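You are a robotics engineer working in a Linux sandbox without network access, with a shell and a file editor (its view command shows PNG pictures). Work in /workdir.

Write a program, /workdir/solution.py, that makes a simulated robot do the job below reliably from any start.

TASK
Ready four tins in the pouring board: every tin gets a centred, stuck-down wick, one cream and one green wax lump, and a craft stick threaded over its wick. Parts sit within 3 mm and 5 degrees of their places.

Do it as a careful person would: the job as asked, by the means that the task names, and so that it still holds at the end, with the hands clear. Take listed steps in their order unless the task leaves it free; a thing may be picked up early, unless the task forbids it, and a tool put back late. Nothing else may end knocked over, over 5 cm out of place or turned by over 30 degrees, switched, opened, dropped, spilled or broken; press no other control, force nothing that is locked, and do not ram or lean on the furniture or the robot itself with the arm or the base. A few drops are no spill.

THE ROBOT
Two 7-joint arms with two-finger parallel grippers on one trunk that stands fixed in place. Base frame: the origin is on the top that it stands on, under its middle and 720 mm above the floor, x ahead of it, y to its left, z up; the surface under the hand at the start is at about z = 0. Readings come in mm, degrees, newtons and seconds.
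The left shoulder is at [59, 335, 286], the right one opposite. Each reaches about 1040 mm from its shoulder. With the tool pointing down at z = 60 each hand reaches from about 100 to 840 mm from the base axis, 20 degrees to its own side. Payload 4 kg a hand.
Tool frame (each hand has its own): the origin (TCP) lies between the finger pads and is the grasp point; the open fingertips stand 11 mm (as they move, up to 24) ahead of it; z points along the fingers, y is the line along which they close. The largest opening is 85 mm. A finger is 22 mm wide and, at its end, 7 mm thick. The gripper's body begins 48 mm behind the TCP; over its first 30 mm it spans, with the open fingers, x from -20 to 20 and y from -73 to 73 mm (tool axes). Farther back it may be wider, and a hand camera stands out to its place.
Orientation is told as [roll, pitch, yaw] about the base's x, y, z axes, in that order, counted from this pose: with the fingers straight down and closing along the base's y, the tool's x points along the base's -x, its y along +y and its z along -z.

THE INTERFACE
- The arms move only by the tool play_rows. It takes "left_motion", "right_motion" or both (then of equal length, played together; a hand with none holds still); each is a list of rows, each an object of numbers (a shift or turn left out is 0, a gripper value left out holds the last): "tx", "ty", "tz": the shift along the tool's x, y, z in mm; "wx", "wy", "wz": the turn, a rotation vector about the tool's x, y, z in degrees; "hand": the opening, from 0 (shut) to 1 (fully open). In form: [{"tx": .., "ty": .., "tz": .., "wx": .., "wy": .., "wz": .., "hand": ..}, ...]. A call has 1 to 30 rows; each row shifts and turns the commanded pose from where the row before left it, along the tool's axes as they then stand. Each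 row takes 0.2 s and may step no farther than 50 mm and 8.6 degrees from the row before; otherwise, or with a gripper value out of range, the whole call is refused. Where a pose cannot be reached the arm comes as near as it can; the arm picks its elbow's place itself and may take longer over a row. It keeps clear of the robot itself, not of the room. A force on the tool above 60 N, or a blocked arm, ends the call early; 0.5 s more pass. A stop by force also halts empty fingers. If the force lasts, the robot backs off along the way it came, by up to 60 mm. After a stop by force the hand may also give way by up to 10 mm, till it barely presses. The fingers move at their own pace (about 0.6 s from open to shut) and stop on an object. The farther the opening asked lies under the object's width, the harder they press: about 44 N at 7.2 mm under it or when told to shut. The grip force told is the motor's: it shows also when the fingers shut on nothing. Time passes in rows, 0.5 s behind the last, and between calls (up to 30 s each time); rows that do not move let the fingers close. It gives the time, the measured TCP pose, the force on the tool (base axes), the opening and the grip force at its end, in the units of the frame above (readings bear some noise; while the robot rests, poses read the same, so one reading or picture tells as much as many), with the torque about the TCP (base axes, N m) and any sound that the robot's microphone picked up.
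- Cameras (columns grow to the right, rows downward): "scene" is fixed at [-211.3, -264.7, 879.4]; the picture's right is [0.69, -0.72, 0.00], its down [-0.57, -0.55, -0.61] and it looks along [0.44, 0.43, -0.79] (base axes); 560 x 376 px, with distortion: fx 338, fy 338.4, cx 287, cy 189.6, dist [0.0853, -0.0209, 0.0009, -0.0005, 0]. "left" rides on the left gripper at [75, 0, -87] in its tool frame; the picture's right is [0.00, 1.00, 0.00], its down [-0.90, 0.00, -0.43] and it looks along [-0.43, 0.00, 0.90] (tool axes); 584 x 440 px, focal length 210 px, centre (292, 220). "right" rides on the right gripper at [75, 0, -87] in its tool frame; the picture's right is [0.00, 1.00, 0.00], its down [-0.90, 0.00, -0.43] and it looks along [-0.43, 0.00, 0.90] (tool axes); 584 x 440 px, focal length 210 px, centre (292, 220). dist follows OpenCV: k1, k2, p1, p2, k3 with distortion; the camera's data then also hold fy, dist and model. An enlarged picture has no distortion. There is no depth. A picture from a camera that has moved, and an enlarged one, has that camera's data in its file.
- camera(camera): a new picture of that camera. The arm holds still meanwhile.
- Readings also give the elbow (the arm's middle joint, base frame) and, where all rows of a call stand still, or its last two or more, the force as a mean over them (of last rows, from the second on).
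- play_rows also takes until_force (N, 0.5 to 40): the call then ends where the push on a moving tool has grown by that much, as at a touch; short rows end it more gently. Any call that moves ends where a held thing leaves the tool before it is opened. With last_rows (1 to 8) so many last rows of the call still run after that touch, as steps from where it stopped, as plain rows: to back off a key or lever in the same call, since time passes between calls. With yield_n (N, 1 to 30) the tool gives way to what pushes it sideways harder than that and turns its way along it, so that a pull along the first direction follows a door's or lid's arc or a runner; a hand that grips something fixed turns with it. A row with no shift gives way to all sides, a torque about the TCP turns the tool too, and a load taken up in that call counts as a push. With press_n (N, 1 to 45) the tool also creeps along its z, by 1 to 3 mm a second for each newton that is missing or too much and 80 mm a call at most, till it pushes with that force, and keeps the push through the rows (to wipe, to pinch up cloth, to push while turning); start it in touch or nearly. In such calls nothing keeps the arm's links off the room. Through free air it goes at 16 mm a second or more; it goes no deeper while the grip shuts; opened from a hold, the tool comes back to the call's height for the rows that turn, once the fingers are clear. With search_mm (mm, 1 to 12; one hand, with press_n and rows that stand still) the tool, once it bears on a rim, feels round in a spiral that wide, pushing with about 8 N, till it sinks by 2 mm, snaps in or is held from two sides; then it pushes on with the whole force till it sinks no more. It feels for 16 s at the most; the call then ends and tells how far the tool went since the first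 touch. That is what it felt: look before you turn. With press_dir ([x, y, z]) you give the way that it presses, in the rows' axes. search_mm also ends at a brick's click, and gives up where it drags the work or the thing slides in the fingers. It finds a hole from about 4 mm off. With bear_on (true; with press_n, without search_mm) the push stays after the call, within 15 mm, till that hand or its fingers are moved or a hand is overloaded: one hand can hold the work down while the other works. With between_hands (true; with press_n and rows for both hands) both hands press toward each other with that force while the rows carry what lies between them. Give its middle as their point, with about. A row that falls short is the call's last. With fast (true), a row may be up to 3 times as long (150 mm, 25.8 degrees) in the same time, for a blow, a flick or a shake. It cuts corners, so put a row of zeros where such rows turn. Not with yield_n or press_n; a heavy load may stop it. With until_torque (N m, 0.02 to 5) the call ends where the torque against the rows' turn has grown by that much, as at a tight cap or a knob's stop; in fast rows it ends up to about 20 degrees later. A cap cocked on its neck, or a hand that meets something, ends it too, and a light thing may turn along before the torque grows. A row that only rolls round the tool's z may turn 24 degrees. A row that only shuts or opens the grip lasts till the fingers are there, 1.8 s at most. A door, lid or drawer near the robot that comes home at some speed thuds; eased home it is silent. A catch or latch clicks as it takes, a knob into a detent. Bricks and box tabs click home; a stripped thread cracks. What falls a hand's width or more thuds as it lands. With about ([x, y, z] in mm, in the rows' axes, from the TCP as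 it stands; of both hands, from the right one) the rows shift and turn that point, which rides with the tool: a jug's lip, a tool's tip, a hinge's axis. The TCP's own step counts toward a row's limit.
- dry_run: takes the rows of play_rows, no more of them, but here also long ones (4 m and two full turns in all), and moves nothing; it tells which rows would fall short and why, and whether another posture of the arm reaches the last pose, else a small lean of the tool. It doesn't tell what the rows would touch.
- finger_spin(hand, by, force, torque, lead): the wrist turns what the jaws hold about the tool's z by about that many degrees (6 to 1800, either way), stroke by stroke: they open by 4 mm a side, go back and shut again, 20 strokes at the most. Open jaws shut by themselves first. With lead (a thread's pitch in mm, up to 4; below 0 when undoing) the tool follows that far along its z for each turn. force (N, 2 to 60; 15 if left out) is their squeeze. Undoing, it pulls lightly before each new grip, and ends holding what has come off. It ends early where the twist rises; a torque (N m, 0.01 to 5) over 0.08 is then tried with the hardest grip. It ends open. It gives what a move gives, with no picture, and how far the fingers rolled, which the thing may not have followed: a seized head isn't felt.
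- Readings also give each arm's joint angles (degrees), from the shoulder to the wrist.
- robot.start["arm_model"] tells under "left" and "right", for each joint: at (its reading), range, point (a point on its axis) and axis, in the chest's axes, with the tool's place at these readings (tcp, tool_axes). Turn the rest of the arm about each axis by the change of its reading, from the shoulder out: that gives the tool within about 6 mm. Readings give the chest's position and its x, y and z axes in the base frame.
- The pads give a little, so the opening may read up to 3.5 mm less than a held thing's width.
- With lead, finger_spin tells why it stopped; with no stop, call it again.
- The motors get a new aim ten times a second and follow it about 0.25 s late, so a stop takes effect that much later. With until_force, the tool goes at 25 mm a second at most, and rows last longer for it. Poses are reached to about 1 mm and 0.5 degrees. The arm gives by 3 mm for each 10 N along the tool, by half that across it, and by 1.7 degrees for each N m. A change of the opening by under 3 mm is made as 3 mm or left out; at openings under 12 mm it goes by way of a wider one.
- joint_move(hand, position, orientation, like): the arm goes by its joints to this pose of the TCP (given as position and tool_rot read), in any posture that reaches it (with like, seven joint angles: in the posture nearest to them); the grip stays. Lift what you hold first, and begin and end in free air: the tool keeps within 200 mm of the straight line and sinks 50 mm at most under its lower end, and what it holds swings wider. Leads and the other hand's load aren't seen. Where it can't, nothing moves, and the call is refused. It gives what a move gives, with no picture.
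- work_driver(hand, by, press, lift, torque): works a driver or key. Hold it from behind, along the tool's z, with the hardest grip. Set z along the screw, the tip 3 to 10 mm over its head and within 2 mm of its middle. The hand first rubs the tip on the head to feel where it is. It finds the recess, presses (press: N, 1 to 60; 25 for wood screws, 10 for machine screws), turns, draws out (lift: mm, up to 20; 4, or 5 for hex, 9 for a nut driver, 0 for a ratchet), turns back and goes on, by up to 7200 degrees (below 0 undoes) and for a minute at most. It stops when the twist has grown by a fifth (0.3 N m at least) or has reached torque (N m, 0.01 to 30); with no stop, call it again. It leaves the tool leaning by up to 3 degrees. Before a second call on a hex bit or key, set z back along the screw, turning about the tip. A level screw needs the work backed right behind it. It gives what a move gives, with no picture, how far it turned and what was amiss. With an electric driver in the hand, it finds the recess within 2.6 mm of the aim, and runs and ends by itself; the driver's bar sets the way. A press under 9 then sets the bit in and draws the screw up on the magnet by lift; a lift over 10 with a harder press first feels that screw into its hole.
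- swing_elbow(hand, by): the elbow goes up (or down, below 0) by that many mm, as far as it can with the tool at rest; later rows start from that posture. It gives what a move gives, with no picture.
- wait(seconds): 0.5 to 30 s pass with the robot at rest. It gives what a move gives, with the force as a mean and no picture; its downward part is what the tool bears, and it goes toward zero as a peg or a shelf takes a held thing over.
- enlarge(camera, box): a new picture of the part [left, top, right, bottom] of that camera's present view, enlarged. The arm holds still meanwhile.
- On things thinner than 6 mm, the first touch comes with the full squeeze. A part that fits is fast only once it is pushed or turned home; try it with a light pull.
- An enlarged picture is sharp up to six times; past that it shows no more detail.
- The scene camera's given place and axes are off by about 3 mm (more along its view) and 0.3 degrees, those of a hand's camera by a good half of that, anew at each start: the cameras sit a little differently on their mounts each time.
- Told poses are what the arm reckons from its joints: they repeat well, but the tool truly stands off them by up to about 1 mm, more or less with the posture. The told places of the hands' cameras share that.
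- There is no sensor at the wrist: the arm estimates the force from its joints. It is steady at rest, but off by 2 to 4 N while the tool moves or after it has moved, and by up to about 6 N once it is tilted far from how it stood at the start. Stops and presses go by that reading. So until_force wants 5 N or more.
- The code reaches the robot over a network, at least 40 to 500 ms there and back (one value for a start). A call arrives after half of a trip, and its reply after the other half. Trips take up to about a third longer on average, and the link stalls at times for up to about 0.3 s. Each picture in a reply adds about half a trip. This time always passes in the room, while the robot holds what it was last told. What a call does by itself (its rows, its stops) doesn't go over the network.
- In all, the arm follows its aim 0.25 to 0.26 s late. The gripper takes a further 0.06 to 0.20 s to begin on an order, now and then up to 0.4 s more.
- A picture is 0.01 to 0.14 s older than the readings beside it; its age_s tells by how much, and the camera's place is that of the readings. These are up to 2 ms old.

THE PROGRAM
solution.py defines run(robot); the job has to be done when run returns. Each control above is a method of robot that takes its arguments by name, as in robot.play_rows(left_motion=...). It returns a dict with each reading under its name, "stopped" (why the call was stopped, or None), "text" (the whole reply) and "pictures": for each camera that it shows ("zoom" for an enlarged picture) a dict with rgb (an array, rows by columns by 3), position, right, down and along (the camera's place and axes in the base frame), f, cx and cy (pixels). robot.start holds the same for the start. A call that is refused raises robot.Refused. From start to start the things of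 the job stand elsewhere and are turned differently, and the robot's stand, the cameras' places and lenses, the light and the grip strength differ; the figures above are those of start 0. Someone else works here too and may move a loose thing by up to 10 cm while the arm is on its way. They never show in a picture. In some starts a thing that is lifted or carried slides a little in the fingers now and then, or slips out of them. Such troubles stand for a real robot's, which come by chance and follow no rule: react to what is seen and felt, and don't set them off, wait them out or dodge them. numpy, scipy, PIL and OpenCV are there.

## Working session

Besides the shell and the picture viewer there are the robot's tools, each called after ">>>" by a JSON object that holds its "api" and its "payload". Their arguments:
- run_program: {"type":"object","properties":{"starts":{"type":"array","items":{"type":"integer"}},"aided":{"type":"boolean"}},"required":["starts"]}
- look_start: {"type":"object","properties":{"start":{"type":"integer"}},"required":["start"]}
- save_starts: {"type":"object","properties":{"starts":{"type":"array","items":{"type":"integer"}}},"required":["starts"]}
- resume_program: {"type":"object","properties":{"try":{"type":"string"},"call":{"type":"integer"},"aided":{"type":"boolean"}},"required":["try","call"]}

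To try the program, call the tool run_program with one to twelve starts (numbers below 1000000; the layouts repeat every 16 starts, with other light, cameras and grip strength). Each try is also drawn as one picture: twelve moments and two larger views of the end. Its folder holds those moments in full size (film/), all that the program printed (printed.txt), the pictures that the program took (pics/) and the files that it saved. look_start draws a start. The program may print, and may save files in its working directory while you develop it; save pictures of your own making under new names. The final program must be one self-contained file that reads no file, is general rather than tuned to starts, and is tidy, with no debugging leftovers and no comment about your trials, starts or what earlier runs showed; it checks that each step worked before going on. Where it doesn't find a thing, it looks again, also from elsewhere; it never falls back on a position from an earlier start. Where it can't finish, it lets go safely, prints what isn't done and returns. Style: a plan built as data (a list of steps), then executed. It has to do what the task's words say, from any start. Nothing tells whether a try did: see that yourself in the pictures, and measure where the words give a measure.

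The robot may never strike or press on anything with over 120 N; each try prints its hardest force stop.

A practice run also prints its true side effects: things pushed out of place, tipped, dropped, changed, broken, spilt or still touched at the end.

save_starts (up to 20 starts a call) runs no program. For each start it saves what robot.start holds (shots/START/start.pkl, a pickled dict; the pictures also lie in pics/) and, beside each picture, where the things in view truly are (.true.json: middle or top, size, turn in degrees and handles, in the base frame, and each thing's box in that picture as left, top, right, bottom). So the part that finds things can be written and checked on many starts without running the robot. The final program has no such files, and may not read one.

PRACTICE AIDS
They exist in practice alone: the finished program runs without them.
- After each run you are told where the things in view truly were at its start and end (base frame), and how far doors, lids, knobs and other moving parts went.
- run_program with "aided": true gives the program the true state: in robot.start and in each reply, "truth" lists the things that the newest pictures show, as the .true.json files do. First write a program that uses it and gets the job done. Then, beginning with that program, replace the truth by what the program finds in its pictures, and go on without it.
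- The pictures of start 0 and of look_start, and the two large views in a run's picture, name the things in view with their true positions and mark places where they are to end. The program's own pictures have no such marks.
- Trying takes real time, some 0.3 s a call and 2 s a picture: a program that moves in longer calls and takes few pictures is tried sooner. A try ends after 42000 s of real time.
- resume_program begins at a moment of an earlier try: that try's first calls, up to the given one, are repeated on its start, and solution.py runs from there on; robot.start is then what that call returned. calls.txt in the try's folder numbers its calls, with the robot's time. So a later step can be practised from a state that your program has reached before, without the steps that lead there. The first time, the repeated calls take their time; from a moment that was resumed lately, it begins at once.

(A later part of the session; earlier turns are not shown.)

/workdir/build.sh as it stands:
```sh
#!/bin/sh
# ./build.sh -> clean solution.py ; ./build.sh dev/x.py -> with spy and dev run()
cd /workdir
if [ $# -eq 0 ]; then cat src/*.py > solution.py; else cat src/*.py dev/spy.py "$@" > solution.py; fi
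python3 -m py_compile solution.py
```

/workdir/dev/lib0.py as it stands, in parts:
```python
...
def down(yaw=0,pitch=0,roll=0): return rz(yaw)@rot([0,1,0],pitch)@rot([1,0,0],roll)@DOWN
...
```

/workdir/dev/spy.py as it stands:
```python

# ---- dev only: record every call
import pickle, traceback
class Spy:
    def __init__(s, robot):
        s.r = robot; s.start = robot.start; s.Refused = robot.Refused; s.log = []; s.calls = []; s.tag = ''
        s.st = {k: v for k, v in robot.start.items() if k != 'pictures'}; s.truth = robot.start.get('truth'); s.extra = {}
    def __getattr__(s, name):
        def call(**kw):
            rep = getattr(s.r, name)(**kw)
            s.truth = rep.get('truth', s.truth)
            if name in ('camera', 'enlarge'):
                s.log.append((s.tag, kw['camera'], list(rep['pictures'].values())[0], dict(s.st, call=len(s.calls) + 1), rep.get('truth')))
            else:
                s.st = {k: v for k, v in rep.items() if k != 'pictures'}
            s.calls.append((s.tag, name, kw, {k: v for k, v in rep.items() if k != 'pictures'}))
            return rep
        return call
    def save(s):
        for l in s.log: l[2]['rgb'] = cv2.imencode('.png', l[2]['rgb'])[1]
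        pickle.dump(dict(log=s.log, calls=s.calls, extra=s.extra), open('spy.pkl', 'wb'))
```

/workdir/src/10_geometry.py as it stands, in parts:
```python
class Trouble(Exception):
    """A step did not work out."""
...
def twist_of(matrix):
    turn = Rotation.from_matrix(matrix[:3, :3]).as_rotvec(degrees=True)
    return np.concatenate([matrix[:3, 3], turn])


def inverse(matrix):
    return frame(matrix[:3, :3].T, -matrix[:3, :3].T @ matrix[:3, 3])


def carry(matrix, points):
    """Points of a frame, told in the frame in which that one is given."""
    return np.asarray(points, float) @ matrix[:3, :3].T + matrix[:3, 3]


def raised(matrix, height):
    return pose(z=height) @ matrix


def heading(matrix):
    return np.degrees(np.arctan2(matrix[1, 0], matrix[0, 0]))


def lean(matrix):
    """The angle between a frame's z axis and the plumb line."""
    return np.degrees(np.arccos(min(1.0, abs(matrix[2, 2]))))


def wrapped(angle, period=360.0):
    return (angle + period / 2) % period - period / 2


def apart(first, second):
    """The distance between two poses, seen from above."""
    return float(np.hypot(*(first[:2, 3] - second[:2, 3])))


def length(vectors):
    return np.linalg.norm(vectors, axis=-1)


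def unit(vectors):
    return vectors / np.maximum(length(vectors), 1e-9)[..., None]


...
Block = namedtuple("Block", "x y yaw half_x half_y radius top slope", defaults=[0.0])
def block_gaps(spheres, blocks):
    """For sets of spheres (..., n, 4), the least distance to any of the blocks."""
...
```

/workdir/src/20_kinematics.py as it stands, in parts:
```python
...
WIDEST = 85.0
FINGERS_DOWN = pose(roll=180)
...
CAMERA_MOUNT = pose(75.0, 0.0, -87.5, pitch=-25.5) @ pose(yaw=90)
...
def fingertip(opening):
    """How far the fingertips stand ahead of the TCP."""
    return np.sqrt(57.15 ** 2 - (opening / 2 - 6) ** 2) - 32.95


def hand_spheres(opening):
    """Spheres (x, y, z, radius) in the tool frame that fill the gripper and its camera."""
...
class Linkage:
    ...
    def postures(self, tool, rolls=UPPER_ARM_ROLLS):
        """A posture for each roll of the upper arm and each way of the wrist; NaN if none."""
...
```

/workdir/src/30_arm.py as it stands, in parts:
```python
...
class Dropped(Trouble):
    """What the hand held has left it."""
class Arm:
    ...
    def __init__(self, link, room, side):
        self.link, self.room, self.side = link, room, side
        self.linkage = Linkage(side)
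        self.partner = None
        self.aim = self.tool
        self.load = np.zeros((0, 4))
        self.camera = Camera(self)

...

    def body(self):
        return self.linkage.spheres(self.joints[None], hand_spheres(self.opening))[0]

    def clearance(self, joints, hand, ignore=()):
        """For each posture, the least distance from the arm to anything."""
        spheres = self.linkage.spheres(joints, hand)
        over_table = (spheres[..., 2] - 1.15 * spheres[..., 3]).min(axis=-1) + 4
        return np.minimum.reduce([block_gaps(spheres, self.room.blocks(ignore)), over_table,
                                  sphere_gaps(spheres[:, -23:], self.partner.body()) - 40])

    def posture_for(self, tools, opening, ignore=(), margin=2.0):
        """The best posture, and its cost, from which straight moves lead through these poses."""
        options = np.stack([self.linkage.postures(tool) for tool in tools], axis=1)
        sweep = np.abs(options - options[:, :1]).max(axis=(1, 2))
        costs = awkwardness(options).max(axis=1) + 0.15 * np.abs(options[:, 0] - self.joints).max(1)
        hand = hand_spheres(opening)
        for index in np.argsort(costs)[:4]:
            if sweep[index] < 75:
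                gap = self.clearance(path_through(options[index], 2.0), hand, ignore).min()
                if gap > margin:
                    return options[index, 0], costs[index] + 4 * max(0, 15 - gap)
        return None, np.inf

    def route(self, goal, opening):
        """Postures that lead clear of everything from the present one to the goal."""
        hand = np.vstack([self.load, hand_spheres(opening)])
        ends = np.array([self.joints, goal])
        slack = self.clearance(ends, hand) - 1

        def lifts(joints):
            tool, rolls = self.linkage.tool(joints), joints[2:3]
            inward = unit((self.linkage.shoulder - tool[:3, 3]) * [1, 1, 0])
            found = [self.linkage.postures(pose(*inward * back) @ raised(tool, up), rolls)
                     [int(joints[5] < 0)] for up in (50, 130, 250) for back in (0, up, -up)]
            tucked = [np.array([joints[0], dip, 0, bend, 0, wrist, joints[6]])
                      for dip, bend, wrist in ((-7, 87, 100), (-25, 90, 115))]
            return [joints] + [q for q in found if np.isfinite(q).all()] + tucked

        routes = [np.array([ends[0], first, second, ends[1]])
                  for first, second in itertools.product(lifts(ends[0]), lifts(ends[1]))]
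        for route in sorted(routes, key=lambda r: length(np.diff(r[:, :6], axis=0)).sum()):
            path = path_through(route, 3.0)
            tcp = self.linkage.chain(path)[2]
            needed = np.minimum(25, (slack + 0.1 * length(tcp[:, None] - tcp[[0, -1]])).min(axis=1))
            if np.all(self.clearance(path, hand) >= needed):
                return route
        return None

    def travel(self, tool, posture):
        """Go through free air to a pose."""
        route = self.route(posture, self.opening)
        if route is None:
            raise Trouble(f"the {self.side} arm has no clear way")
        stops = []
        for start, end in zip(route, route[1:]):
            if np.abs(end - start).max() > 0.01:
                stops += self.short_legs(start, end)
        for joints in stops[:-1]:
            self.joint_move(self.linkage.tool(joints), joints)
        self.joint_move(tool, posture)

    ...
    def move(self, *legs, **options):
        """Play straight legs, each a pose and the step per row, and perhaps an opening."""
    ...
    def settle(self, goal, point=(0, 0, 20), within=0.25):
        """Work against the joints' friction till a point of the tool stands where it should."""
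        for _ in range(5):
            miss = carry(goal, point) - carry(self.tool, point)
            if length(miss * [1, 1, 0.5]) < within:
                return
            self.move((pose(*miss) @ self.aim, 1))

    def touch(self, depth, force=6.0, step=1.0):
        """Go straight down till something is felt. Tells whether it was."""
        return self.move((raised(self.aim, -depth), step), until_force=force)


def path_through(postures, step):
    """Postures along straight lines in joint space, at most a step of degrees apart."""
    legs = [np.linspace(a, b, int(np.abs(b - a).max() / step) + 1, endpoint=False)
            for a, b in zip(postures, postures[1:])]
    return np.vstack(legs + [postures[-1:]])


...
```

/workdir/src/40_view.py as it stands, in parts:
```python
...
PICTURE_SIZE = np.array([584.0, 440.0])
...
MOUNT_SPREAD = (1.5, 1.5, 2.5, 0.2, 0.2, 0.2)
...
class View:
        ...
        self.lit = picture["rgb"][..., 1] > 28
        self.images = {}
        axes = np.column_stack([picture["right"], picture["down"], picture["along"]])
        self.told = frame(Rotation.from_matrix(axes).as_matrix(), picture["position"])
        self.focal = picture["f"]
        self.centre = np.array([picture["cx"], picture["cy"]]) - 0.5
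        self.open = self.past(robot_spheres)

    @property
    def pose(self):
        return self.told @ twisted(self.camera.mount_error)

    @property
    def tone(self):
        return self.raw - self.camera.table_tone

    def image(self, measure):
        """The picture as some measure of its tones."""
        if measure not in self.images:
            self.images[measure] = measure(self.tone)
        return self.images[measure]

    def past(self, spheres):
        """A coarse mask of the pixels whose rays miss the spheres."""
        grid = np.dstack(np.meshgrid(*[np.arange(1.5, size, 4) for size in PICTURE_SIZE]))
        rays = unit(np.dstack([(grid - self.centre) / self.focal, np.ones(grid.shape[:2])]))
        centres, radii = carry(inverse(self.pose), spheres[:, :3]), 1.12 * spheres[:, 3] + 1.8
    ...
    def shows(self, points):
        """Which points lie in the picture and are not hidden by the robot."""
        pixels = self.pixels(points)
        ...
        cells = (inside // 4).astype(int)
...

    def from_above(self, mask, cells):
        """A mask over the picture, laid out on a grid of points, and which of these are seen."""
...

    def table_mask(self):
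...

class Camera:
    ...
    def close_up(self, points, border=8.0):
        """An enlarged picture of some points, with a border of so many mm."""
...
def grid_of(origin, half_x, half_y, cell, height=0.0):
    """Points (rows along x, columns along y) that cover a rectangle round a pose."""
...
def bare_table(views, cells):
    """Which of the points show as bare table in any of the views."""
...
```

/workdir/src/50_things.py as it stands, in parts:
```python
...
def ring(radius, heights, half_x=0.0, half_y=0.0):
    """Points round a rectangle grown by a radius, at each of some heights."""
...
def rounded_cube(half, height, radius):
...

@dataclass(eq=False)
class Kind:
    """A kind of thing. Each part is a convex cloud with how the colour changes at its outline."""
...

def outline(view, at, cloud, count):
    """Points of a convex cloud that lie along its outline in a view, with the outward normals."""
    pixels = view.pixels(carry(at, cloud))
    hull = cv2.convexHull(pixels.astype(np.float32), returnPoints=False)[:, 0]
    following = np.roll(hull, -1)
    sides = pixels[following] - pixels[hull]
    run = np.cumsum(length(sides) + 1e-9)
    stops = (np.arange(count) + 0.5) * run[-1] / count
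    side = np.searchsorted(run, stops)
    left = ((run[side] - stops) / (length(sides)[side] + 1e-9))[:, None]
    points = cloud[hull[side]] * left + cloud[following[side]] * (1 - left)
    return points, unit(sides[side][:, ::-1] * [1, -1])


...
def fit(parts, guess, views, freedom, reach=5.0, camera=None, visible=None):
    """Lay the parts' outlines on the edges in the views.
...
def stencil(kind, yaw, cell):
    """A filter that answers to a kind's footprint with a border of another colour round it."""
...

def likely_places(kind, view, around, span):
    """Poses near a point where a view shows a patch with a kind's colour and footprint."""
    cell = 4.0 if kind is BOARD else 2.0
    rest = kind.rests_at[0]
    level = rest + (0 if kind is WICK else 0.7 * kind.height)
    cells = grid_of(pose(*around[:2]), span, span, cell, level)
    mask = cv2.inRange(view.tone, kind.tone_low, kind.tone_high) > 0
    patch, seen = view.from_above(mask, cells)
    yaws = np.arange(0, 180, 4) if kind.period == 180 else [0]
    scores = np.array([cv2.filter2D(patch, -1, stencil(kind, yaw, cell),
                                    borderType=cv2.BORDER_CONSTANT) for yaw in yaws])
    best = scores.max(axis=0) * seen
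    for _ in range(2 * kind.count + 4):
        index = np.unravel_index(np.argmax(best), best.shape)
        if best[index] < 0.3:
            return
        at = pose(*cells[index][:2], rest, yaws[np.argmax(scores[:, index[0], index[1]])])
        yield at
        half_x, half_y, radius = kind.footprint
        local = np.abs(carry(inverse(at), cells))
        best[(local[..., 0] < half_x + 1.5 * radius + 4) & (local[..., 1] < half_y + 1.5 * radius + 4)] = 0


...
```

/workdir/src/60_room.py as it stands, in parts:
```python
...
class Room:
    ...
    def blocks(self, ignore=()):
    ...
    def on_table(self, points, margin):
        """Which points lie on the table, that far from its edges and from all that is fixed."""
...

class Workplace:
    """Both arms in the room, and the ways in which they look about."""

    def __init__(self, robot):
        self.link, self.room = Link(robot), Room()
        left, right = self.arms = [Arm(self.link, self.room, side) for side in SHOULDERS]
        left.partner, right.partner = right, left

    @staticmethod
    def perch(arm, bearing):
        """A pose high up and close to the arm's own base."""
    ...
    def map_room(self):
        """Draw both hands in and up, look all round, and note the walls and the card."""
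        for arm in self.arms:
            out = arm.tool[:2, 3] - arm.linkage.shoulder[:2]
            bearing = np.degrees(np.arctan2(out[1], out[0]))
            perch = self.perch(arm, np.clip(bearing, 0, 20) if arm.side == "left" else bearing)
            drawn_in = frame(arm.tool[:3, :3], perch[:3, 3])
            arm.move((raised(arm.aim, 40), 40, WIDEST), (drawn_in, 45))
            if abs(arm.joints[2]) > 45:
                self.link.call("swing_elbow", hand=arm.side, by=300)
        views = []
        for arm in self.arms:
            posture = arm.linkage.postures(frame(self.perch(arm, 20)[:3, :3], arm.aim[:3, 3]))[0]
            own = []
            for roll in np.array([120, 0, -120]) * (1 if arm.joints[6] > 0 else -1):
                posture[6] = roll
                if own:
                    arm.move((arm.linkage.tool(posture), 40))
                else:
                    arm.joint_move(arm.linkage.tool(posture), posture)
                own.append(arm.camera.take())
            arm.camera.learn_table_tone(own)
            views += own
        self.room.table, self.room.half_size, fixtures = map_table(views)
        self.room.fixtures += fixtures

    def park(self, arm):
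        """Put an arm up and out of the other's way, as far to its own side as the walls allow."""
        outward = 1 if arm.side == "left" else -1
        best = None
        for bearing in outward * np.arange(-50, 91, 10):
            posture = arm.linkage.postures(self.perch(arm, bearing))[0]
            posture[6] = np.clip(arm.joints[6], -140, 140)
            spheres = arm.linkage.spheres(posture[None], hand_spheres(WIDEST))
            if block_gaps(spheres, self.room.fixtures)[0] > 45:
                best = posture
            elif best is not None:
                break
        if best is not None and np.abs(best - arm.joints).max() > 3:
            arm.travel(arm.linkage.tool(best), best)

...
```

View /workdir/pics/m.png

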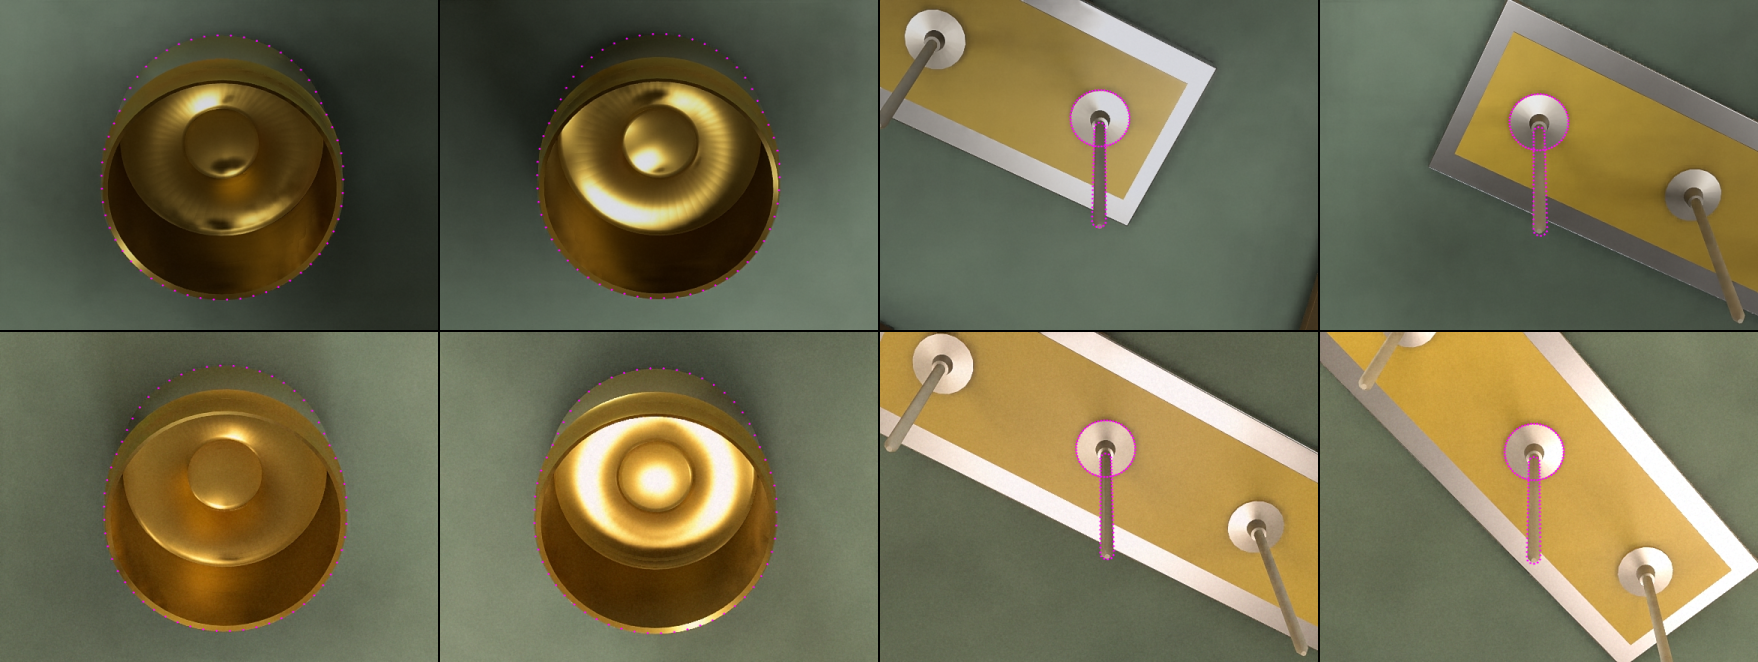

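```bash
cd /workdir && python3 - <<'EOF'
p='/workdir/src/50_things.py';s=open(p).read()
a=s.index("@dataclass(eq=False)\nclass Kind");b=s.index("def outline(")
s=s[:a]+'''def paler(tone):
    return 1.5 * (tone[..., 1] + tone[..., 2])


@dataclass(eq=False)
class Kind:
    """A kind of thing and how it looks."""
    name: str
    count: int
    footprint: tuple    # half length, half width and the radius by which both are grown
    height: float
    period: float       # the turn after which it looks the same; 0 if it is round
    rests_at: tuple     # heights of what it may stand on, the usual one first
    tones: tuple        # the lowest and the highest tone of its top
    parts: list         # convex clouds, each with a measure that rises outwards at its outline
    proof: float        # the share of its outline that has to be seen


LUMP_CLOUD = rounded_cube(8.05, 17.2, 2.4)
RIM = (ring(28.45, [31.5, 40]), less_yellow)
RECESS = (ring(31, [17]), paler)
FOOT = (ring(7.55, [0.8]), less_silver)
STALK = (np.vstack([ring(1.33, [8, 65.6]), ring(0.7, [66.8])]), less_grey)
BOARD = Kind("board", 1, (160, 45, 0), 17, 180, (0,), ((0.26, -0.5, -0.35), (0.55, -0.1, 2)),
             [(ring(0, [0, 17], 160, 45.1)[::18], less_red)], 0.6)
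TIN = Kind("tin", 4, (0, 0, 29.5), 40, 0, (0,), ((-0.1, -9, -9), (9, -0.85, 9)),
           [(np.vstack([ring(28.9, [0]), ring(29.6, [31]), RIM[0]]), less_yellow)], 0.55)
WICK = Kind("wick", 4, (0, 0, 7.5), 67, 0, (4, 0), ((0.03, -0.15, -0.6), (0.3, 0.35, 2)),
            [FOOT, STALK], 0.6)
CREAM = Kind("cream lump", 4, (7, 7, 1), 17, 90, (0, 6), ((0.03, -0.15, 0.12), (0.3, 0.35, 2)),
             [(LUMP_CLOUD, less_cream)], 0.74)
GREEN = Kind("green lump", 4, (7, 7, 1), 17, 90, (0, 6), ((-9, -9, -9), (-0.15, -0.15, 2)),
             [(LUMP_CLOUD, redder)], 0.6)
STICK = Kind("stick", 4, (48, 0, 9), 2, 180, (14, 0), ((0.04, -0.27, 0.0), (0.34, 0.2, 2)),
             [(ring(9.1, [1.8], 47.8), less_pale_wood), (ring(2.4, [1.8]), lighter)], 0.75)
KINDS = (BOARD, TIN, STICK, WICK, GREEN, CREAM)
SLOTS = (-114.0, -38.0, 38.0, 114.0)


@dataclass(eq=False)
class Thing:
    kind: Kind
    pose: np.ndarray
    support: float = 1.0
    slot: int = None

    @property
    def cloud(self):
        return carry(self.pose, np.vstack([points for points, _ in self.kind.parts]))

    @property
    def middle(self):
        return carry(self.pose, (0, 0, self.kind.height / 2))

    @property
    def upright(self):
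        """The pose it would have if it did not lean."""
        return pose(*self.middle - (0, 0, self.kind.height / 2), heading(self.pose))

    def block(self):
        return Block(*self.middle[:2], heading(self.pose), *self.kind.footprint,
                     self.middle[2] + self.kind.height / 2)

    def seen_at(self, at):
        """Take over a pose, in that of its like forms which is nearest to the old one."""
        turn = heading(self.pose) - heading(at)
        self.pose = at @ pose(yaw=turn - wrapped(turn, self.kind.period or 1e-6))


'''+s[b:]
a=s.index("def likely_places(")
s=s[:a]+'''def likely_places(kind, view, around, span, allowed):
    """Poses near a point where a view shows a patch with a kind's colour and footprint."""
    half_x, half_y, radius = kind.footprint
    cell, rest = 2.0 + half_x // 48, kind.rests_at[0]
    cells = grid_of(pose(*around[:2]), span + half_x, span + half_x, cell,
                    rest + (0 if kind is WICK else 0.7 * kind.height))
    patch, seen = view.from_above(cv2.inRange(view.tone, *np.array(kind.tones)) > 0, cells)
    if patch.sum() * cell ** 2 < (half_x + radius) * (half_y + radius):
        return
    yaws = np.arange(0, 180, 5) if kind.period == 180 else [0]
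    scores = np.array([cv2.filter2D(patch, -1, stencil(kind, yaw, cell),
                                    borderType=cv2.BORDER_CONSTANT) for yaw in yaws])
    best = scores.max(axis=0) * seen
    likely = best > 0.3
    if likely.any():
        best[likely] *= allowed(cells[likely])
    for _ in range(3 * kind.count):
        index = np.unravel_index(np.argmax(best), best.shape)
        if best[index] <= 0.3:
            return
        at = pose(*cells[index][:2], rest, yaws[np.argmax(scores[:, index[0], index[1]])])
        yield at
        beyond = np.abs(carry(inverse(at), cells)[..., :2]) - (half_x, half_y)
        best[beyond.max(axis=-1) < 1.5 * radius + 4] = 0


def spot(kind, view, around, span, allowed):
    """The things of a kind that a view shows near a point, at allowed places."""
    found = []
    for at in likely_places(kind, view, around, span, allowed):
        freedom = [8, 8, np.ptp(kind.rests_at) / 2, 0, 0, 20 if kind.period else 0]
        fits = [fit(kind.parts, at @ pose(yaw=turn), [view], freedom, 4 + kind.footprint[2] / 4)
                for turn in ((0, 30, 60) if kind.period == 90 else (0,))]
        thing = Thing(kind, *max(fits, key=lambda result: result[1]))
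        if thing.support > kind.proof and view.shows(thing.cloud).mean() > 0.7:
            found.append(thing)
    return found

'''
open(p,'w').write(s)

p='/workdir/src/30_arm.py';s=open(p).read()
s=s.replace('''        self.aim = self.tool
        self.load''','''        self.rest = self.joints
        self.aim = self.tool
        self.load''')
s=s.replace('''    def body(self):
        return self.linkage.spheres(self.joints[None], hand_spheres(self.opening))[0]

    def clearance(self, joints, hand, ignore=()):
        """For each posture, the least distance from the arm to anything."""
''','''    @property
    def resting(self):
        return np.abs(self.joints - self.rest)[:6].max() < 5

    def body(self, joints=None):
        joints = self.joints if joints is None else joints
        return self.linkage.spheres(joints[None], hand_spheres(self.opening))[0]

    def clearance(self, joints, hand, other_arm, ignore=()):
        """For each posture, the least distance from the arm to anything."""
''')
s=s.replace("self.partner.body()) - 40]","other_arm[-23:]) - 50]")
s=s.replace('''        hand = hand_spheres(opening)
        for index in np.argsort(costs)[:4]:
            if sweep[index] < 75:
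                gap = self.clearance(path_through(options[index], 2.0), hand, ignore).min()
                if gap > margin:
                    return options[index, 0], costs[index] + 4 * max(0, 15 - gap)
        return None, np.inf''','''        for index in np.argsort(costs)[:3]:
            if sweep[index] < 75 and costs[index] < beat:
                gap = self.clearance(path_through(options[index], 3.0), hand_spheres(opening),
                                     self.partner.body(self.partner.rest), ignore).min()
                if gap > margin:
                    return costs[index] + 4 * max(0, 15 - gap), options[index, 0]
        return np.inf, None''')
s=s.replace("ignore=(), margin=2.0):","ignore=(), margin=2.0, beat=np.inf):").replace("The best posture, and its cost, from which straight moves lead through these poses.","The cost and the best posture from which straight moves lead through these poses.")
s=s.replace('''    def route(self, goal, opening):''','''    def route(self, goal):''').replace("np.vstack([self.load, hand_spheres(opening)])","np.vstack([self.load, hand_spheres(self.opening)])")
s=s.replace("self.clearance(ends, hand)","self.clearance(ends, hand, self.partner.body())").replace("self.clearance(path, hand)","self.clearance(path, hand, self.partner.body())")
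s=s.replace('''        """Go through free air to a pose."""
        route = self.route(posture, self.opening)
''','''        """Go through free air to a pose, once the other arm has gone to its rest."""
        self.partner.retire()
        self.follow_route(tool, posture)

    def retire(self):
        if not self.resting:
            self.rest[6] = np.clip(self.joints[6], -140, 140)
            self.follow_route(self.linkage.tool(self.rest), self.rest)

    def follow_route(self, tool, posture):
        route = self.route(posture)
''')
open(p,'w').write(s)

p='/workdir/src/60_room.py';s=open(p).read()
a=s.index("\n\nclass Workplace")
s=s[:a]+'''
    def loose(self, kind):
        return [thing for thing in self.things if thing.kind is kind and thing.slot is None]

    def lacks(self, kind):
        return sum(thing.kind is kind for thing in self.things) < kind.count

    def in_slot(self, slot):
        return [thing for thing in self.things if thing.slot == slot]

    def move_board(self, board, at):
        """Take over a new pose of the board, for what stands in it too."""
        before = inverse(board.pose)
        board.seen_at(at)
        for thing in self.things:
            if thing.slot is not None:
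                thing.pose = board.pose @ before @ thing.pose

    def note(self, view, around, span, kinds=KINDS):
        """Bring the list of things up to date with a view. Gives those that it shows."""
        eye, shown = view.pose[:3, 3], []

        def allowed(points):
            fronts = [thing.block() for thing in self.things if thing.kind in (TIN, STICK, WICK)
                      and kind is not BOARD and (thing in shown or thing.slot is not None)]
            rays = points[:, None] + (eye - points)[:, None] * np.linspace(0, 0.8, 14)[:, None] ** 2
            probes = np.dstack([rays, np.zeros(rays.shape[:2])])
            return self.on_table(points, -8) & (block_gaps(probes, self.fixtures[4:]) > -8) & (
                block_gaps(probes, self.fixtures[:4] + fronts) > 1)

        for kind in kinds:
            for seen in spot(kind, view, around, span, allowed):
                same = [thing for thing in self.loose(kind) if kind is BOARD
                        or apart(thing.pose, seen.pose) < 10 + kind.footprint[2]]
                if not same:
                    self.things.append(seen)
                elif kind is BOARD:
                    self.move_board(same[0], seen.pose)
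                else:
                    same[0].seen_at(seen.pose)
                shown += same[:1] or [seen]
        mask = view.table_mask()
        for thing in [thing for kind in kinds[1:] for thing in self.loose(kind) if thing not in shown]:
            if view.from_above(mask, grid_of(thing.pose, 6, 6, 3, thing.pose[2, 3]))[0].mean() > 0.8:
                self.things.remove(thing)
        return shown
'''+s[a:]
s=s.replace('''        self.room.fixtures += fixtures
''','''        self.room.fixtures += fixtures
        self.overviews = views
        for arm in self.arms:
            arm.rest = self.resting_posture(arm)
''').replace('''        left.partner, right.partner = right, left
''','''        left.partner, right.partner = right, left
        self.overviews = []
''')
a=s.index("    def park(")
s=s[:a]+'''    def resting_posture(self, arm):
        """Up and out of the other arm's way, as far to its own side as the walls allow."""
        rest = arm.joints
        out = arm.tool[:2, 3] - arm.linkage.shoulder[:2]
        outward = np.sign(arm.linkage.shoulder[1])
        for bearing in np.arange(np.degrees(np.arctan2(out[1], out[0])), 100 * outward, 8 * outward):
            posture = arm.linkage.postures(self.perch(arm, bearing))[0]
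            spheres = arm.linkage.spheres(posture[None], hand_spheres(WIDEST))
            if block_gaps(spheres, self.room.fixtures)[0] < 30:
                break
            rest = posture
        return rest

    def viewpoint(self, arm, point, distance, headings=range(0, 360, 30), aside=5.0):
        """The cost, pose and posture with which an arm best looks down on a point."""
        best = (np.inf, None, None)
        for slant, yaw in itertools.product((0, 15, -15, 30, -30, 45, -45), headings):
            tool = (pose(*point, yaw, slant) @ FINGERS_DOWN
                    @ pose(*(distance * np.tan(np.radians(aside)), 0, -distance) - CAMERA_MOUNT[:3, 3]))
            if 6 * abs(slant) < best[0]:
                cost, posture = arm.posture_for([tool], arm.opening, margin=15, beat=best[0])
                best = min(best, (cost + 6 * abs(slant), tool, posture), key=lambda view: view[0])
        return best

    def look_over(self, point, distance):
        """Look down on a point with the arm that does it best, and note what is there."""
        options = [(arm, *self.viewpoint(arm, point, distance)) for arm in self.arms]
        arm, _, tool, posture = min(options, key=lambda option: option[1] + 150 * option[0].resting)
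        if tool is None:
            return
        arm.travel(tool, posture)
        for left in (30, 262):
            view = arm.camera.take([left, 15, left + 292, 235])
            ray = view.pose[:3, :3] @ np.r_[(PICTURE_SIZE / 2 - view.centre) / view.focal, 1]
            self.room.note(view, view.pose[:3, 3] + unit(ray) * distance * 1.2, 0.85 * distance)

    def search(self, kinds, near=None):
        """Look over the table, and once more from nearer, till all things of these kinds are known."""
        room = self.room
        half_x, half_y = room.half_size
        for distance, pitch in ((470, 340), (300, 210)):
            points = carry(room.table, list(itertools.product(
                np.linspace(0.6 * pitch - half_x, half_x - 0.7 * pitch, round(2 * half_x / pitch)),
                np.arange(half_y - 0.7 * pitch, -half_y, -pitch), [0])))
            points = [point for point in points
                      if room.on_table(point, -60) and length(point - (300, 200, 0)) < 850]
            here = points[0] if near is None else near
            while points and any(map(room.lacks, kinds)):
                point = points.pop(int(np.argmin(length(np.array(points) - here))))
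                self.look_over(point, distance)
                here = (here + point) / 2 if near is None else near

    def calibrate(self, arm):
        """Find how an arm's camera sits on its mount, by looking at one thing from all sides."""
        camera, shoulder = arm.camera, arm.linkage.shoulder
        marks = sorted((thing for kind in (BOARD, TIN, STICK) for thing in self.room.loose(kind)),
                       key=lambda thing: abs(length((thing.middle - shoulder)[:2]) - 420)
                       + 300 * (not self.room.on_table(thing.middle, 150)))
        for mark in marks[:4]:
            if camera.calibrated:
                return
            bearing = np.degrees(np.arctan2(*(mark.middle - shoulder)[1::-1]))
            side = np.sign(wrapped(heading(arm.tool) - bearing)) or 1
            views = []
            for turn, distance, aside in ((90, 210, 0), (90, 210, 20), (0, 330, 13),
                                          (-90, 210, 20), (-90, 210, 0)):
                _, tool, posture = self.viewpoint(arm, mark.middle, distance,
                                                  [bearing + side * turn], aside)
                if tool is not None:
                    arm.travel(tool, posture)
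                    views.append(camera.close_up(mark.cloud))
            if len(views) >= 4:
                freedom = (5, 5, 0.4, 0.05, 0.05, 5 if mark.kind.period else 0)
                level = min(mark.kind.rests_at, key=lambda height: abs(height - mark.pose[2, 3]))
                guess = pose(*mark.pose[:2, 3], level, heading(mark.pose))
                _, support = fit(mark.kind.parts, guess, views, freedom, camera=camera)
                camera.calibrated = support > 0.7 and all(abs(camera.mount_error) < 3 * MOUNT_SPREAD)
                camera.mount_error *= camera.calibrated

'''
open(p,'w').write(s)
EOF
sed -i 's/^MOUNT_SPREAD = .*/MOUNT_SPREAD = np.array([1.0, 1.0, 1.7, 0.15, 0.15, 0.15])/' src/40_view.py
cat > src/70_job.py <<'EOF'

# ------------------------------------------------------------------ handling

RECESS_FLOOR, TIN_FLOOR, TIN_RIM = 8.0, 11.0, 48.0
CARRY_HEIGHT = 95.0
LUMP_RADIUS = 16.7
ANY_TURN = tuple(range(0, 360, 15))

# Where the tool stands in a held thing's frame, how unwelcome that is, and the turns
# against its place with which the thing may then be put down.
Grip = namedtuple("Grip", "tool cost turns")
# The thing's width, the openings to take it and to let it go, its place in a slot, and its grips.
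Handling = namedtuple("Handling", "width open_to let_go place grips")


def grips(height, width, tilts, turns, depth=None, aside=0.0):
    """Grips in which the pads, that far from their tips, meet the thing at a height."""
    back = 0.0 if depth is None else fingertip(width) - depth
    return [Grip(pose(aside, 0, height, pitch=tilt) @ FINGERS_DOWN @ pose(z=-back),
                 5 * abs(tilt) + 2 * max(0, tilt) + 20 * max(0, aside), turns) for tilt in tilts]


# A lump is held off its middle, so that the fingers fit into the tin's mouth.
LUMP_GRIPS = grips(5, 16, [0], (0,), 0, -12.5) + grips(5, 16, [0], (180,), 0, 12.5)
LUMP_RELAY_GRIPS = [grip for tilt in (0, -20, 20, -35, 35, -48, -60)
                    for grip in grips(9 + abs(tilt) / 8, 16, [tilt], ANY_TURN, 5)]
HANDLING = {
    TIN: Handling(58.9, 78, 70, pose(z=RECESS_FLOOR),
                  grips(25, 59, (0, -15, 15, -30, 30, -45, -58), ANY_TURN, 7)),
    WICK: Handling(2.4, 20, 14, pose(z=TIN_FLOOR), grips(56, 2, (0, -15, 15, -30, 30), ANY_TURN, 9)),
    CREAM: Handling(16, 27, 19, pose(yaw=180) @ pose(LUMP_RADIUS, 0, TIN_FLOOR), LUMP_GRIPS),
    GREEN: Handling(16, 27, 19, pose(LUMP_RADIUS, 0, TIN_FLOOR), LUMP_GRIPS),
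    STICK: Handling(18, 29, 23, pose(z=TIN_RIM, yaw=90), grips(1, 18, (0, -12, 12), (0, 180), 4, -4)),
}


class Moved(Trouble):
    """A thing is not where it was seen before."""


# How an arm gets to a tool pose: the thing's turn, the first pose on the way and the posture there.
Approach = namedtuple("Approach", "cost turn start posture")
NO_APPROACH = Approach(np.inf, None, None, None)
Transfer = namedtuple("Transfer", "cost arm thing grip approach")
NO_TRANSFER = Transfer(np.inf, None, None, None, None)


def cheaper(first, second):
    return second if second.cost < first.cost else first


def hover(at, grip):
    """The tool pose over a thing's pose at which that thing would clear all others."""
    return raised(at @ grip, CARRY_HEIGHT - at[2, 3])


def overhead(tool):
    """The pose from which the camera looks straight down on what lies under the tool."""
    return tool @ pose(-CAMERA_MOUNT[0, 3])


def best_approach(arm, at, grip, turns, opening, ignore, look_first=False):
    """The best way for an arm to come down on a thing's pose with a grip."""
    best = NO_APPROACH
    for turn in turns:
        turned = at @ pose(yaw=turn)
        way = [hover(turned, grip), turned @ grip]
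        ways = [(way, 60 * look_first)]
        if look_first and lean(way[0]) < 5:
            ways.insert(0, ([overhead(way[0])] + way, 0))
        for poses, extra in ways:
            cost, posture = arm.posture_for(poses, opening, ignore, beat=best.cost - extra)
            best = cheaper(best, Approach(cost + extra, turn, poses[0], posture))
    return best


class Hands(Workplace):
    """Taking things, keeping track of them in the fingers, and putting them down."""

    def __init__(self, robot):
        super().__init__(robot)
        self.holder = self.held = self.in_hand = None

    def measure(self, thing, views):
        """Fit a loose thing's pose to close pictures."""
        kind = thing.kind
        turn = 8 if kind.period else 0
        at, support = fit(kind.parts, thing.upright, views, (4, 4, 3, 0.1, 0.1, turn))
        if support < 0.85 and kind.period:
            leaning = fit(kind.parts, thing.pose, views, (4, 4, 3, 20, 20, turn))
            if leaning[1] > support + 0.1:
                at, support = leaning
        if support < 0.5:
            raise Moved(f"the {kind.name} is not as it was seen")
        thing.pose, thing.support = at, support

    def take(self, transfer):
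        """Look at a thing once more, grip it and lift it."""
        _, arm, thing, grip, approach = transfer
        kind, handling = thing.kind, HANDLING[thing.kind]

        def grasp():
            return thing.upright @ pose(yaw=approach.turn) @ grip.tool

        def just_above():
            lowest = carry(grasp(), hand_spheres(handling.open_to)[:12, :3])[:, 2].min()
            return raised(grasp(), thing.block().top + 12 - lowest)

        def confirm():
            if thing not in shown or apart(planned, grasp()) > 12:
                raise Moved(f"the {kind.name} is not where it was seen")
            if arm.posture_for([just_above(), grasp()], handling.open_to, [thing], 0.5)[1] is None:
                raise Moved(f"something stands too near the {kind.name}")

        planned, level = grasp(), lean(thing.pose) < 6
        arm.grip(handling.open_to)
        arm.travel(approach.start, approach.posture)
        shown = self.room.note(arm.camera.take(), thing.middle, 150)
        if thing not in shown and thing in self.room.things:
            self.room.things.remove(thing)
        confirm()
        views = [arm.camera.close_up(thing.cloud)]
        self.measure(thing, views)
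        arm.move((hover(thing.upright @ pose(yaw=approach.turn), grip.tool), 30), (just_above(), 25))
        views.append(arm.camera.close_up(thing.cloud))
        before = thing.pose
        self.measure(thing, views[1:])
        thing.pose = before
        self.measure(thing, views)
        if level and lean(thing.pose) >= 6:
            raise Moved(f"the {kind.name} leans")
        confirm()
        arm.move((just_above(), 5))
        goal = grasp()
        if arm.move((goal, 5), until_force=9):
            goal = raised(arm.aim, 1.5)
            if goal[2, 3] - grasp()[2, 3] > 5:
                raise Moved(f"the fingers met something beside the {kind.name}")
        arm.settle(goal, within=0.4)
        arm.grip(max(0, handling.width - 7.5))
        in_hand = inverse(arm.tool) @ thing.pose @ pose(yaw=approach.turn)
        if not 0.8 * handling.width < arm.opening < 1.4 * handling.width + 1:
            raise Moved(f"the fingers missed the {kind.name}")
        self.room.things.remove(thing)
        in_hand[1, 3] = 0
        self.hold(arm, thing, in_hand)
        arm.move((raised(arm.aim, 5), 1.3), (raised(arm.aim, CARRY_HEIGHT - thing.pose[2, 3]), 25))

    def hold(self, arm, thing, in_hand):
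        self.holder, self.held, self.in_hand = arm, thing, in_hand
        points = Thing(thing.kind, in_hand).cloud[::9]
        arm.load = np.column_stack([points, np.full(len(points), 3.0)])

    def forget_held(self):
        self.holder.load = np.zeros((0, 4))
        self.holder = self.held = self.in_hand = None

    def check_hold(self):
        """See how the held thing sits in the fingers."""
        arm, thing = self.holder, self.held
        if arm.opening < 0.8 * HANDLING[thing.kind].width:
            raise Dropped("it slipped out of the fingers")
        thing.pose = arm.tool @ self.in_hand
        view = arm.camera.close_up(thing.cloud)
        turn = 2 if thing.kind.period else 0
        at, thing.support = fit(thing.kind.parts, thing.pose, [view], (2, 0.4, 2, 0.5, 3, turn))
        self.hold(arm, thing, inverse(arm.tool) @ at)

    def tool_for(self, at):
        """The tool pose that brings the held thing to a pose."""
        return at @ inverse(self.in_hand)

    def bring(self, at, step=25.0, within=0.3):
        """Carry the held thing straight to a pose, and exactly."""
        self.holder.move((self.tool_for(at), step))
        self.holder.settle(self.tool_for(at), self.in_hand[:3, 3], within)

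    def let_go(self, opening, slot=None):
        """Open the fingers where the held thing stands, and draw the hand up and away."""
        arm, thing = self.holder, self.held
        thing.pose, thing.slot = arm.tool @ self.in_hand, slot
        above = raised(arm.tool, CARRY_HEIGHT - thing.pose[2, 3])
        arm.grip(opening)
        self.forget_held()
        self.room.things.append(thing)
        arm.move((raised(arm.aim, above[2, 3] - arm.aim[2, 3]), 12))
        return thing

    def free_spots(self):
        """Places of bare table with room for a hand round them."""
        room = self.room
        points = grid_of(room.table, *room.half_size, 10.0)
        bare = bare_table(self.overviews, points).astype(np.uint8)
        points = points[::3, ::3][cv2.distanceTransform(bare, cv2.DIST_L2, 3)[::3, ::3] > 5.5]
        probes = np.column_stack([points, np.zeros(len(points))])[:, None]
        return points[room.on_table(points, 90) & (block_gaps(probes, room.blocks()) > 65)]

    def set_aside(self, takers):
        """Put the held thing on the bare table, where one of these arms can take it well."""
        arm, handling = self.holder, HANDLING[self.held.kind]
        spots = self.free_spots()

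        def off_range(other):
            return (np.abs(length(spots[:, :2] - other.linkage.shoulder[:2]) - 480) - 150).clip(0)

        costs = (np.min([off_range(taker) for taker in takers], axis=0) + off_range(arm)
                 + 0.1 * length(spots - arm.tool[:3, 3]))
        carried = Thing(self.held.kind, arm.tool @ self.in_hand).upright
        self.in_hand = inverse(arm.tool) @ carried
        for point in spots[np.argsort(costs)[:60:3]]:
            approach = best_approach(arm, pose(*point), inverse(self.in_hand), ANY_TURN,
                                     handling.open_to, ())
            if approach.cost < 250:
                at = pose(*point, approach.turn)
                arm.travel(approach.start, approach.posture)
                self.bring(raised(at, 12), within=2)
                arm.touch(14, step=2)
                return self.let_go(handling.open_to)
        raise Trouble("there is no free place on the table")


# ------------------------------------------------------------------ the job

class Job(Hands):
    """The steps that ready the tins."""

    @property
    def board(self):
        if self.room.lacks(BOARD):
            raise Trouble("the board was not found")
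        return self.room.loose(BOARD)[0]

    def place_of(self, kind, slot):
        """Where a thing of a kind belongs in a slot."""
        at = self.board.pose @ pose(SLOTS[slot]) @ HANDLING[kind].place
        return pose(*at[:3, 3], heading(at))

    def way_in(self, arm, kind, slot, grip, turns):
        return best_approach(arm, self.place_of(kind, slot), grip, turns, HANDLING[kind].let_go,
                             self.room.in_slot(slot) + [self.board] * (kind is not TIN))

    def choose(self, kind, options, things):
        """The best transfer of one of the things, given arms and grips with what they cost."""
        best, turns = NO_TRANSFER, range(0, 360, kind.period or 15)
        for cost, arm, grip in sorted(options, key=lambda option: option[0]):
            for thing in things:
                if cost < best.cost:
                    approach = best_approach(arm, thing.upright, grip.tool, turns,
                                             HANDLING[kind].open_to, [thing], look_first=True)
                    best = cheaper(best, Transfer(cost + approach.cost, arm, thing, grip, approach))
        return best

    def fetch(self, kind, slot):
        """Take a thing of a kind and carry it over its place. Gives its turn against that place."""
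        if not self.room.loose(kind):
            self.search([kind])
        things = self.room.loose(kind)
        if not things:
            raise Trouble(f"no {kind.name} was found")
        options = [(grip.cost + 100 * arm.resting + 100 * (not arm.camera.calibrated)
                    + self.way_in(arm, kind, slot, grip.tool, grip.turns).cost, arm, grip)
                   for arm in self.arms for grip in HANDLING[kind].grips]
        takers = [arm for cost, arm, _ in options if cost < np.inf]
        if not takers:
            raise Trouble("no arm reaches that recess")
        transfer = self.choose(kind, options, [thing for thing in things if lean(thing.pose) < 6])
        relay = transfer.arm is None
        if relay:
            spare = LUMP_RELAY_GRIPS if kind in (CREAM, GREEN) else HANDLING[kind].grips
            transfer = self.choose(kind, [(grip.cost + 100 * arm.resting, arm, grip)
                                          for arm in self.arms for grip in spare], things)
        if transfer.arm is None:
            raise Trouble(f"no {kind.name} can be reached")
        self.calibrate(transfer.arm)
        self.take(transfer)
        if relay:
            self.set_aside(takers)
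            raise Moved(f"the {kind.name} was set down for a better grip")
        return self.carry_over(kind, slot, transfer.grip)

    def carry_over(self, kind, slot, grip):
        arm = self.holder
        approach = self.way_in(arm, kind, slot, grip.tool, grip.turns)
        if approach.posture is None:
            raise Trouble("the way to the recess is not clear")
        arm.travel(approach.start, approach.posture)
        self.sight_board(arm, slot)
        self.check_hold()
        return approach.turn

    def sight_board(self, arm, slot):
        """Measure the board anew, from over a slot."""
        board, parts = self.board, list(BOARD.parts)
        for index, x in enumerate(SLOTS):
            cloud, change = RIM if self.room.in_slot(index) else RECESS
            parts.append((cloud + (x, 0, RECESS_FLOOR * bool(self.room.in_slot(index))), change))
        views = [arm.camera.take(), arm.camera.close_up(carry(board.pose, parts[1 + slot][0]), 18)]
        at, support = fit(parts, board.upright, views, (4, 4, 0.7, 0.1, 0.1, 3), 6)
        if support < 0.5:
            raise Trouble("the board is not where it was seen")
        self.room.move_board(board, at)
        board.support = support

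    def set_tin(self, kind, slot):
        turn = self.fetch(kind, slot)
        at = self.place_of(kind, slot) @ pose(yaw=turn)
        self.bring(raised(at, 13))
        self.holder.touch(17, force=10, step=1.5)
        sunk = (self.holder.tool @ self.in_hand)[2, 3] - at[2, 3]
        if sunk > 8.2:
            raise Trouble("the tin does not enter its recess")
        self.let_go(HANDLING[kind].let_go, slot)

    def press_tin(self, kind, slot):
        """Push a tin home, with the shut fingers on its floor."""
        floor = raised(self.place_of(kind, slot), TIN_FLOOR - RECESS_FLOOR)
        pushes = grips(0, 0, (0, -10, 10), ANY_TURN, 0)
        options = [(grip.cost + 100 * arm.resting, arm, grip) for arm in self.arms for grip in pushes]
        best = NO_TRANSFER
        for cost, arm, grip in sorted(options, key=lambda option: option[0]):
            if cost < best.cost:
                way = best_approach(arm, floor, grip.tool, grip.turns, 0,
                                    self.room.in_slot(slot) + [self.board])
                best = cheaper(best, Transfer(cost + way.cost, arm, None, grip, way))
        _, arm, _, grip, approach = best
        if arm is None:
            raise Trouble("no arm reaches into the tin")
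        arm.grip(0)
        arm.travel(approach.start, approach.posture)
        home = floor @ pose(yaw=approach.turn) @ grip.tool
        arm.move((raised(home, 48), 25))
        arm.settle(raised(home, 48), within=0.6)
        arm.touch(36, force=12, step=5)
        arm.touch(32, force=40, step=2)
        short = arm.tool[2, 3] - home[2, 3]
        print("pressed", round(short, 1))
        arm.move((approach.start, 20))

    def stick_wick(self, kind, slot):
        turn = self.fetch(kind, slot)
        arm, at = self.holder, self.place_of(kind, slot) @ pose(yaw=turn)
        self.bring(raised(at, 5))
        if not arm.touch(11):
            raise Trouble("the wick's foot does not meet the floor")
        pressed = raised(arm.aim, -5)
        arm.move(*[(pressed, 5)] * 16)
        self.inspect(arm, self.let_go(HANDLING[kind].let_go, slot))

    def lay_lump(self, kind, slot):
        turn = self.fetch(kind, slot)
        arm, place = self.holder, self.place_of(kind, slot)
        inward = place @ pose(-1.8, 0, 0, turn)
        self.bring(raised(inward, 70))
        self.bring(raised(inward, 42))
        if arm.move((self.tool_for(raised(inward, 5)), 5), until_force=7):
            raise Trouble("the lump does not pass into the tin")
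        self.bring(raised(place @ pose(yaw=turn), 4))
        arm.touch(4.5)
        self.inspect(arm, self.let_go(HANDLING[kind].let_go, slot))

    def thread_stick(self, kind, slot):
        turn = self.fetch(kind, slot)
        arm, at = self.holder, self.place_of(kind, slot) @ pose(yaw=turn)
        self.bring(raised(at, 33), within=0.2)
        arm.camera.close_up(carry(raised(at, 30), ring(8, [0])))
        arm.move((self.tool_for(raised(at, 24)), 1), until_force=6)
        arm.camera.close_up(carry(raised(at, 30), ring(8, [0])))
        arm.move((self.tool_for(raised(at, 0.5)), 3), until_force=6)
        self.inspect(arm, self.let_go(HANDLING[kind].let_go, slot))

    def inspect(self, arm, thing):
        rim = carry(self.place_of(TIN, thing.slot), ring(30, [0, 70]))
        arm.camera.close_up(rim)
        if arm.posture_for([arm.aim, overhead(arm.aim)], arm.opening)[1] is not None:
            arm.move((overhead(arm.aim), 30))
            arm.camera.close_up(rim)

    def survey(self, kind=None, slot=None):
        self.map_room()
        self.search(KINDS)

    def recover(self):
        """After a step went wrong: lift the hands clear and empty them."""
        for arm in self.arms:
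            if not arm.resting:
                if arm is not self.holder:
                    arm.grip(min(WIDEST, arm.opening + 8))
                arm.move((raised(arm.aim, max(0, 135 - arm.aim[2, 3])), 15))
        if self.holder:
            self.set_aside(self.arms)

    def perform(self, step):
        for _ in range(5):
            try:
                return step.action(self, step.kind, step.slot)
            except Trouble as trouble:
                print(f"{step.name}: {trouble}")
                if isinstance(trouble, Dropped):
                    self.forget_held()
                self.recover()


Step = namedtuple("Step", "name action kind slot", defaults=[None, None])


def make_plan():
    slots = range(len(SLOTS))
    plan = [Step("look over the table", Job.survey)]
    for slot in slots:
        plan += [Step(f"tin {slot + 1} into the board", Job.set_tin, TIN, slot),
                 Step(f"tin {slot + 1} pressed home", Job.press_tin, TIN, slot)]
    for kind, action in ((WICK, Job.stick_wick), (CREAM, Job.lay_lump), (GREEN, Job.lay_lump),
                         (STICK, Job.thread_stick)):
        plan += [Step(f"{kind.name} for tin {slot + 1}", action, kind, slot) for slot in slots]
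    return plan

EOF
cat > dev/full.py <<'EOF'
NAMES={'pouring board':BOARD,'small gold tin':TIN,'sticky-footed wick':WICK,'soy wax lump':CREAM,'green wax lump':GREEN,'drilled craft stick':STICK}
np.set_printoptions(precision=1,suppress=True,linewidth=200)
def run(robot):
    import builtins
    spy=Spy(robot);lines=[];spy.extra['states']={}
    def log(*a): lines.append(f'[{len(spy.calls)} {spy.st["time"]:.0f}s] '+' '.join(map(str,a)))
    globals()['print']=lambda *a:(log('!!',*a),builtins.print(*a) if ':' in str(a[0]) else None)
    def wrap(name,after):
        f=getattr(Job,name)
        def g(self,*a,**k):
            r=f(self,*a,**k);after(self,r,*a);return r
        setattr(Job,name,g)
    wrap('measure',lambda j,r,t,v,*a:log('  measure',len(v),twist_of(t.pose),round(t.support,2)))
    wrap('take',lambda j,r,t,*a:log('  took',t.arm.side,'cost',round(t.cost),'grip',t.grip.cost,'open',t.arm.opening,'inhand',twist_of(t.grip.tool@j.in_hand)) or setattr(j,'g',t.grip))
    wrap('check_hold',lambda j,r,*a:log('  hold',twist_of(j.g.tool@j.in_hand),round(j.held.support,2)))
    wrap('sight_board',lambda j,r,*a:log('  board',twist_of(j.board.pose),round(j.board.support,2)))
    wrap('let_go',lambda j,r,*a:log('  let go',twist_of(inverse(j.place_of(r.kind,r.slot))@r.pose) if r.slot is not None else twist_of(r.pose)))
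    wrap('search',lambda j,r,*a:log('  found',[sum(t.kind is k for t in j.room.things) for k in KINDS]))
    job=Job(spy);plan=make_plan();first=0
    if 'RESUME' in globals():
        first,state=RESUME[0],pickle.loads(RESUME[1]);r=job.room
        r.table,r.half_size,fx,th,arms=state;r.fixtures=[Block(*b) for b in fx];r.things=[Thing(KINDS[k],p,1.,s) for k,p,s in th]
        for a,(rest,tone,err,cal) in zip(job.arms,arms): a.rest=rest;a.camera.table_tone=tone;a.camera.mount_error=err;a.camera.calibrated=cal
    try:
        for i,step in list(enumerate(plan))[first:globals().get('LAST',99)]:
            r=job.room
            spy.extra['states'][i]=(len(spy.calls),pickle.dumps((r.table,r.half_size,[tuple(b) for b in r.fixtures],[(KINDS.index(t.kind),t.pose,t.slot) for t in r.things],[(a.rest,a.camera.table_tone,a.camera.mount_error,a.camera.calibrated) for a in job.arms])))
            spy.tag=f'{i:02d} {step.name}';log(spy.tag);job.perform(step)
        if 'after' in globals(): spy.tag='after';after(job,spy,log)
    except Exception: traceback.print_exc()
    for a in job.arms: spy.extra[a.side]=(a.camera.table_tone,a.camera.mount_error);log(a.side,np.round(a.camera.mount_error,2).tolist())
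    open('log.txt','w').write('\n'.join(lines)+'\n');spy.save()
EOF
./build.sh dev/full.py
```

```text
(no output)
```

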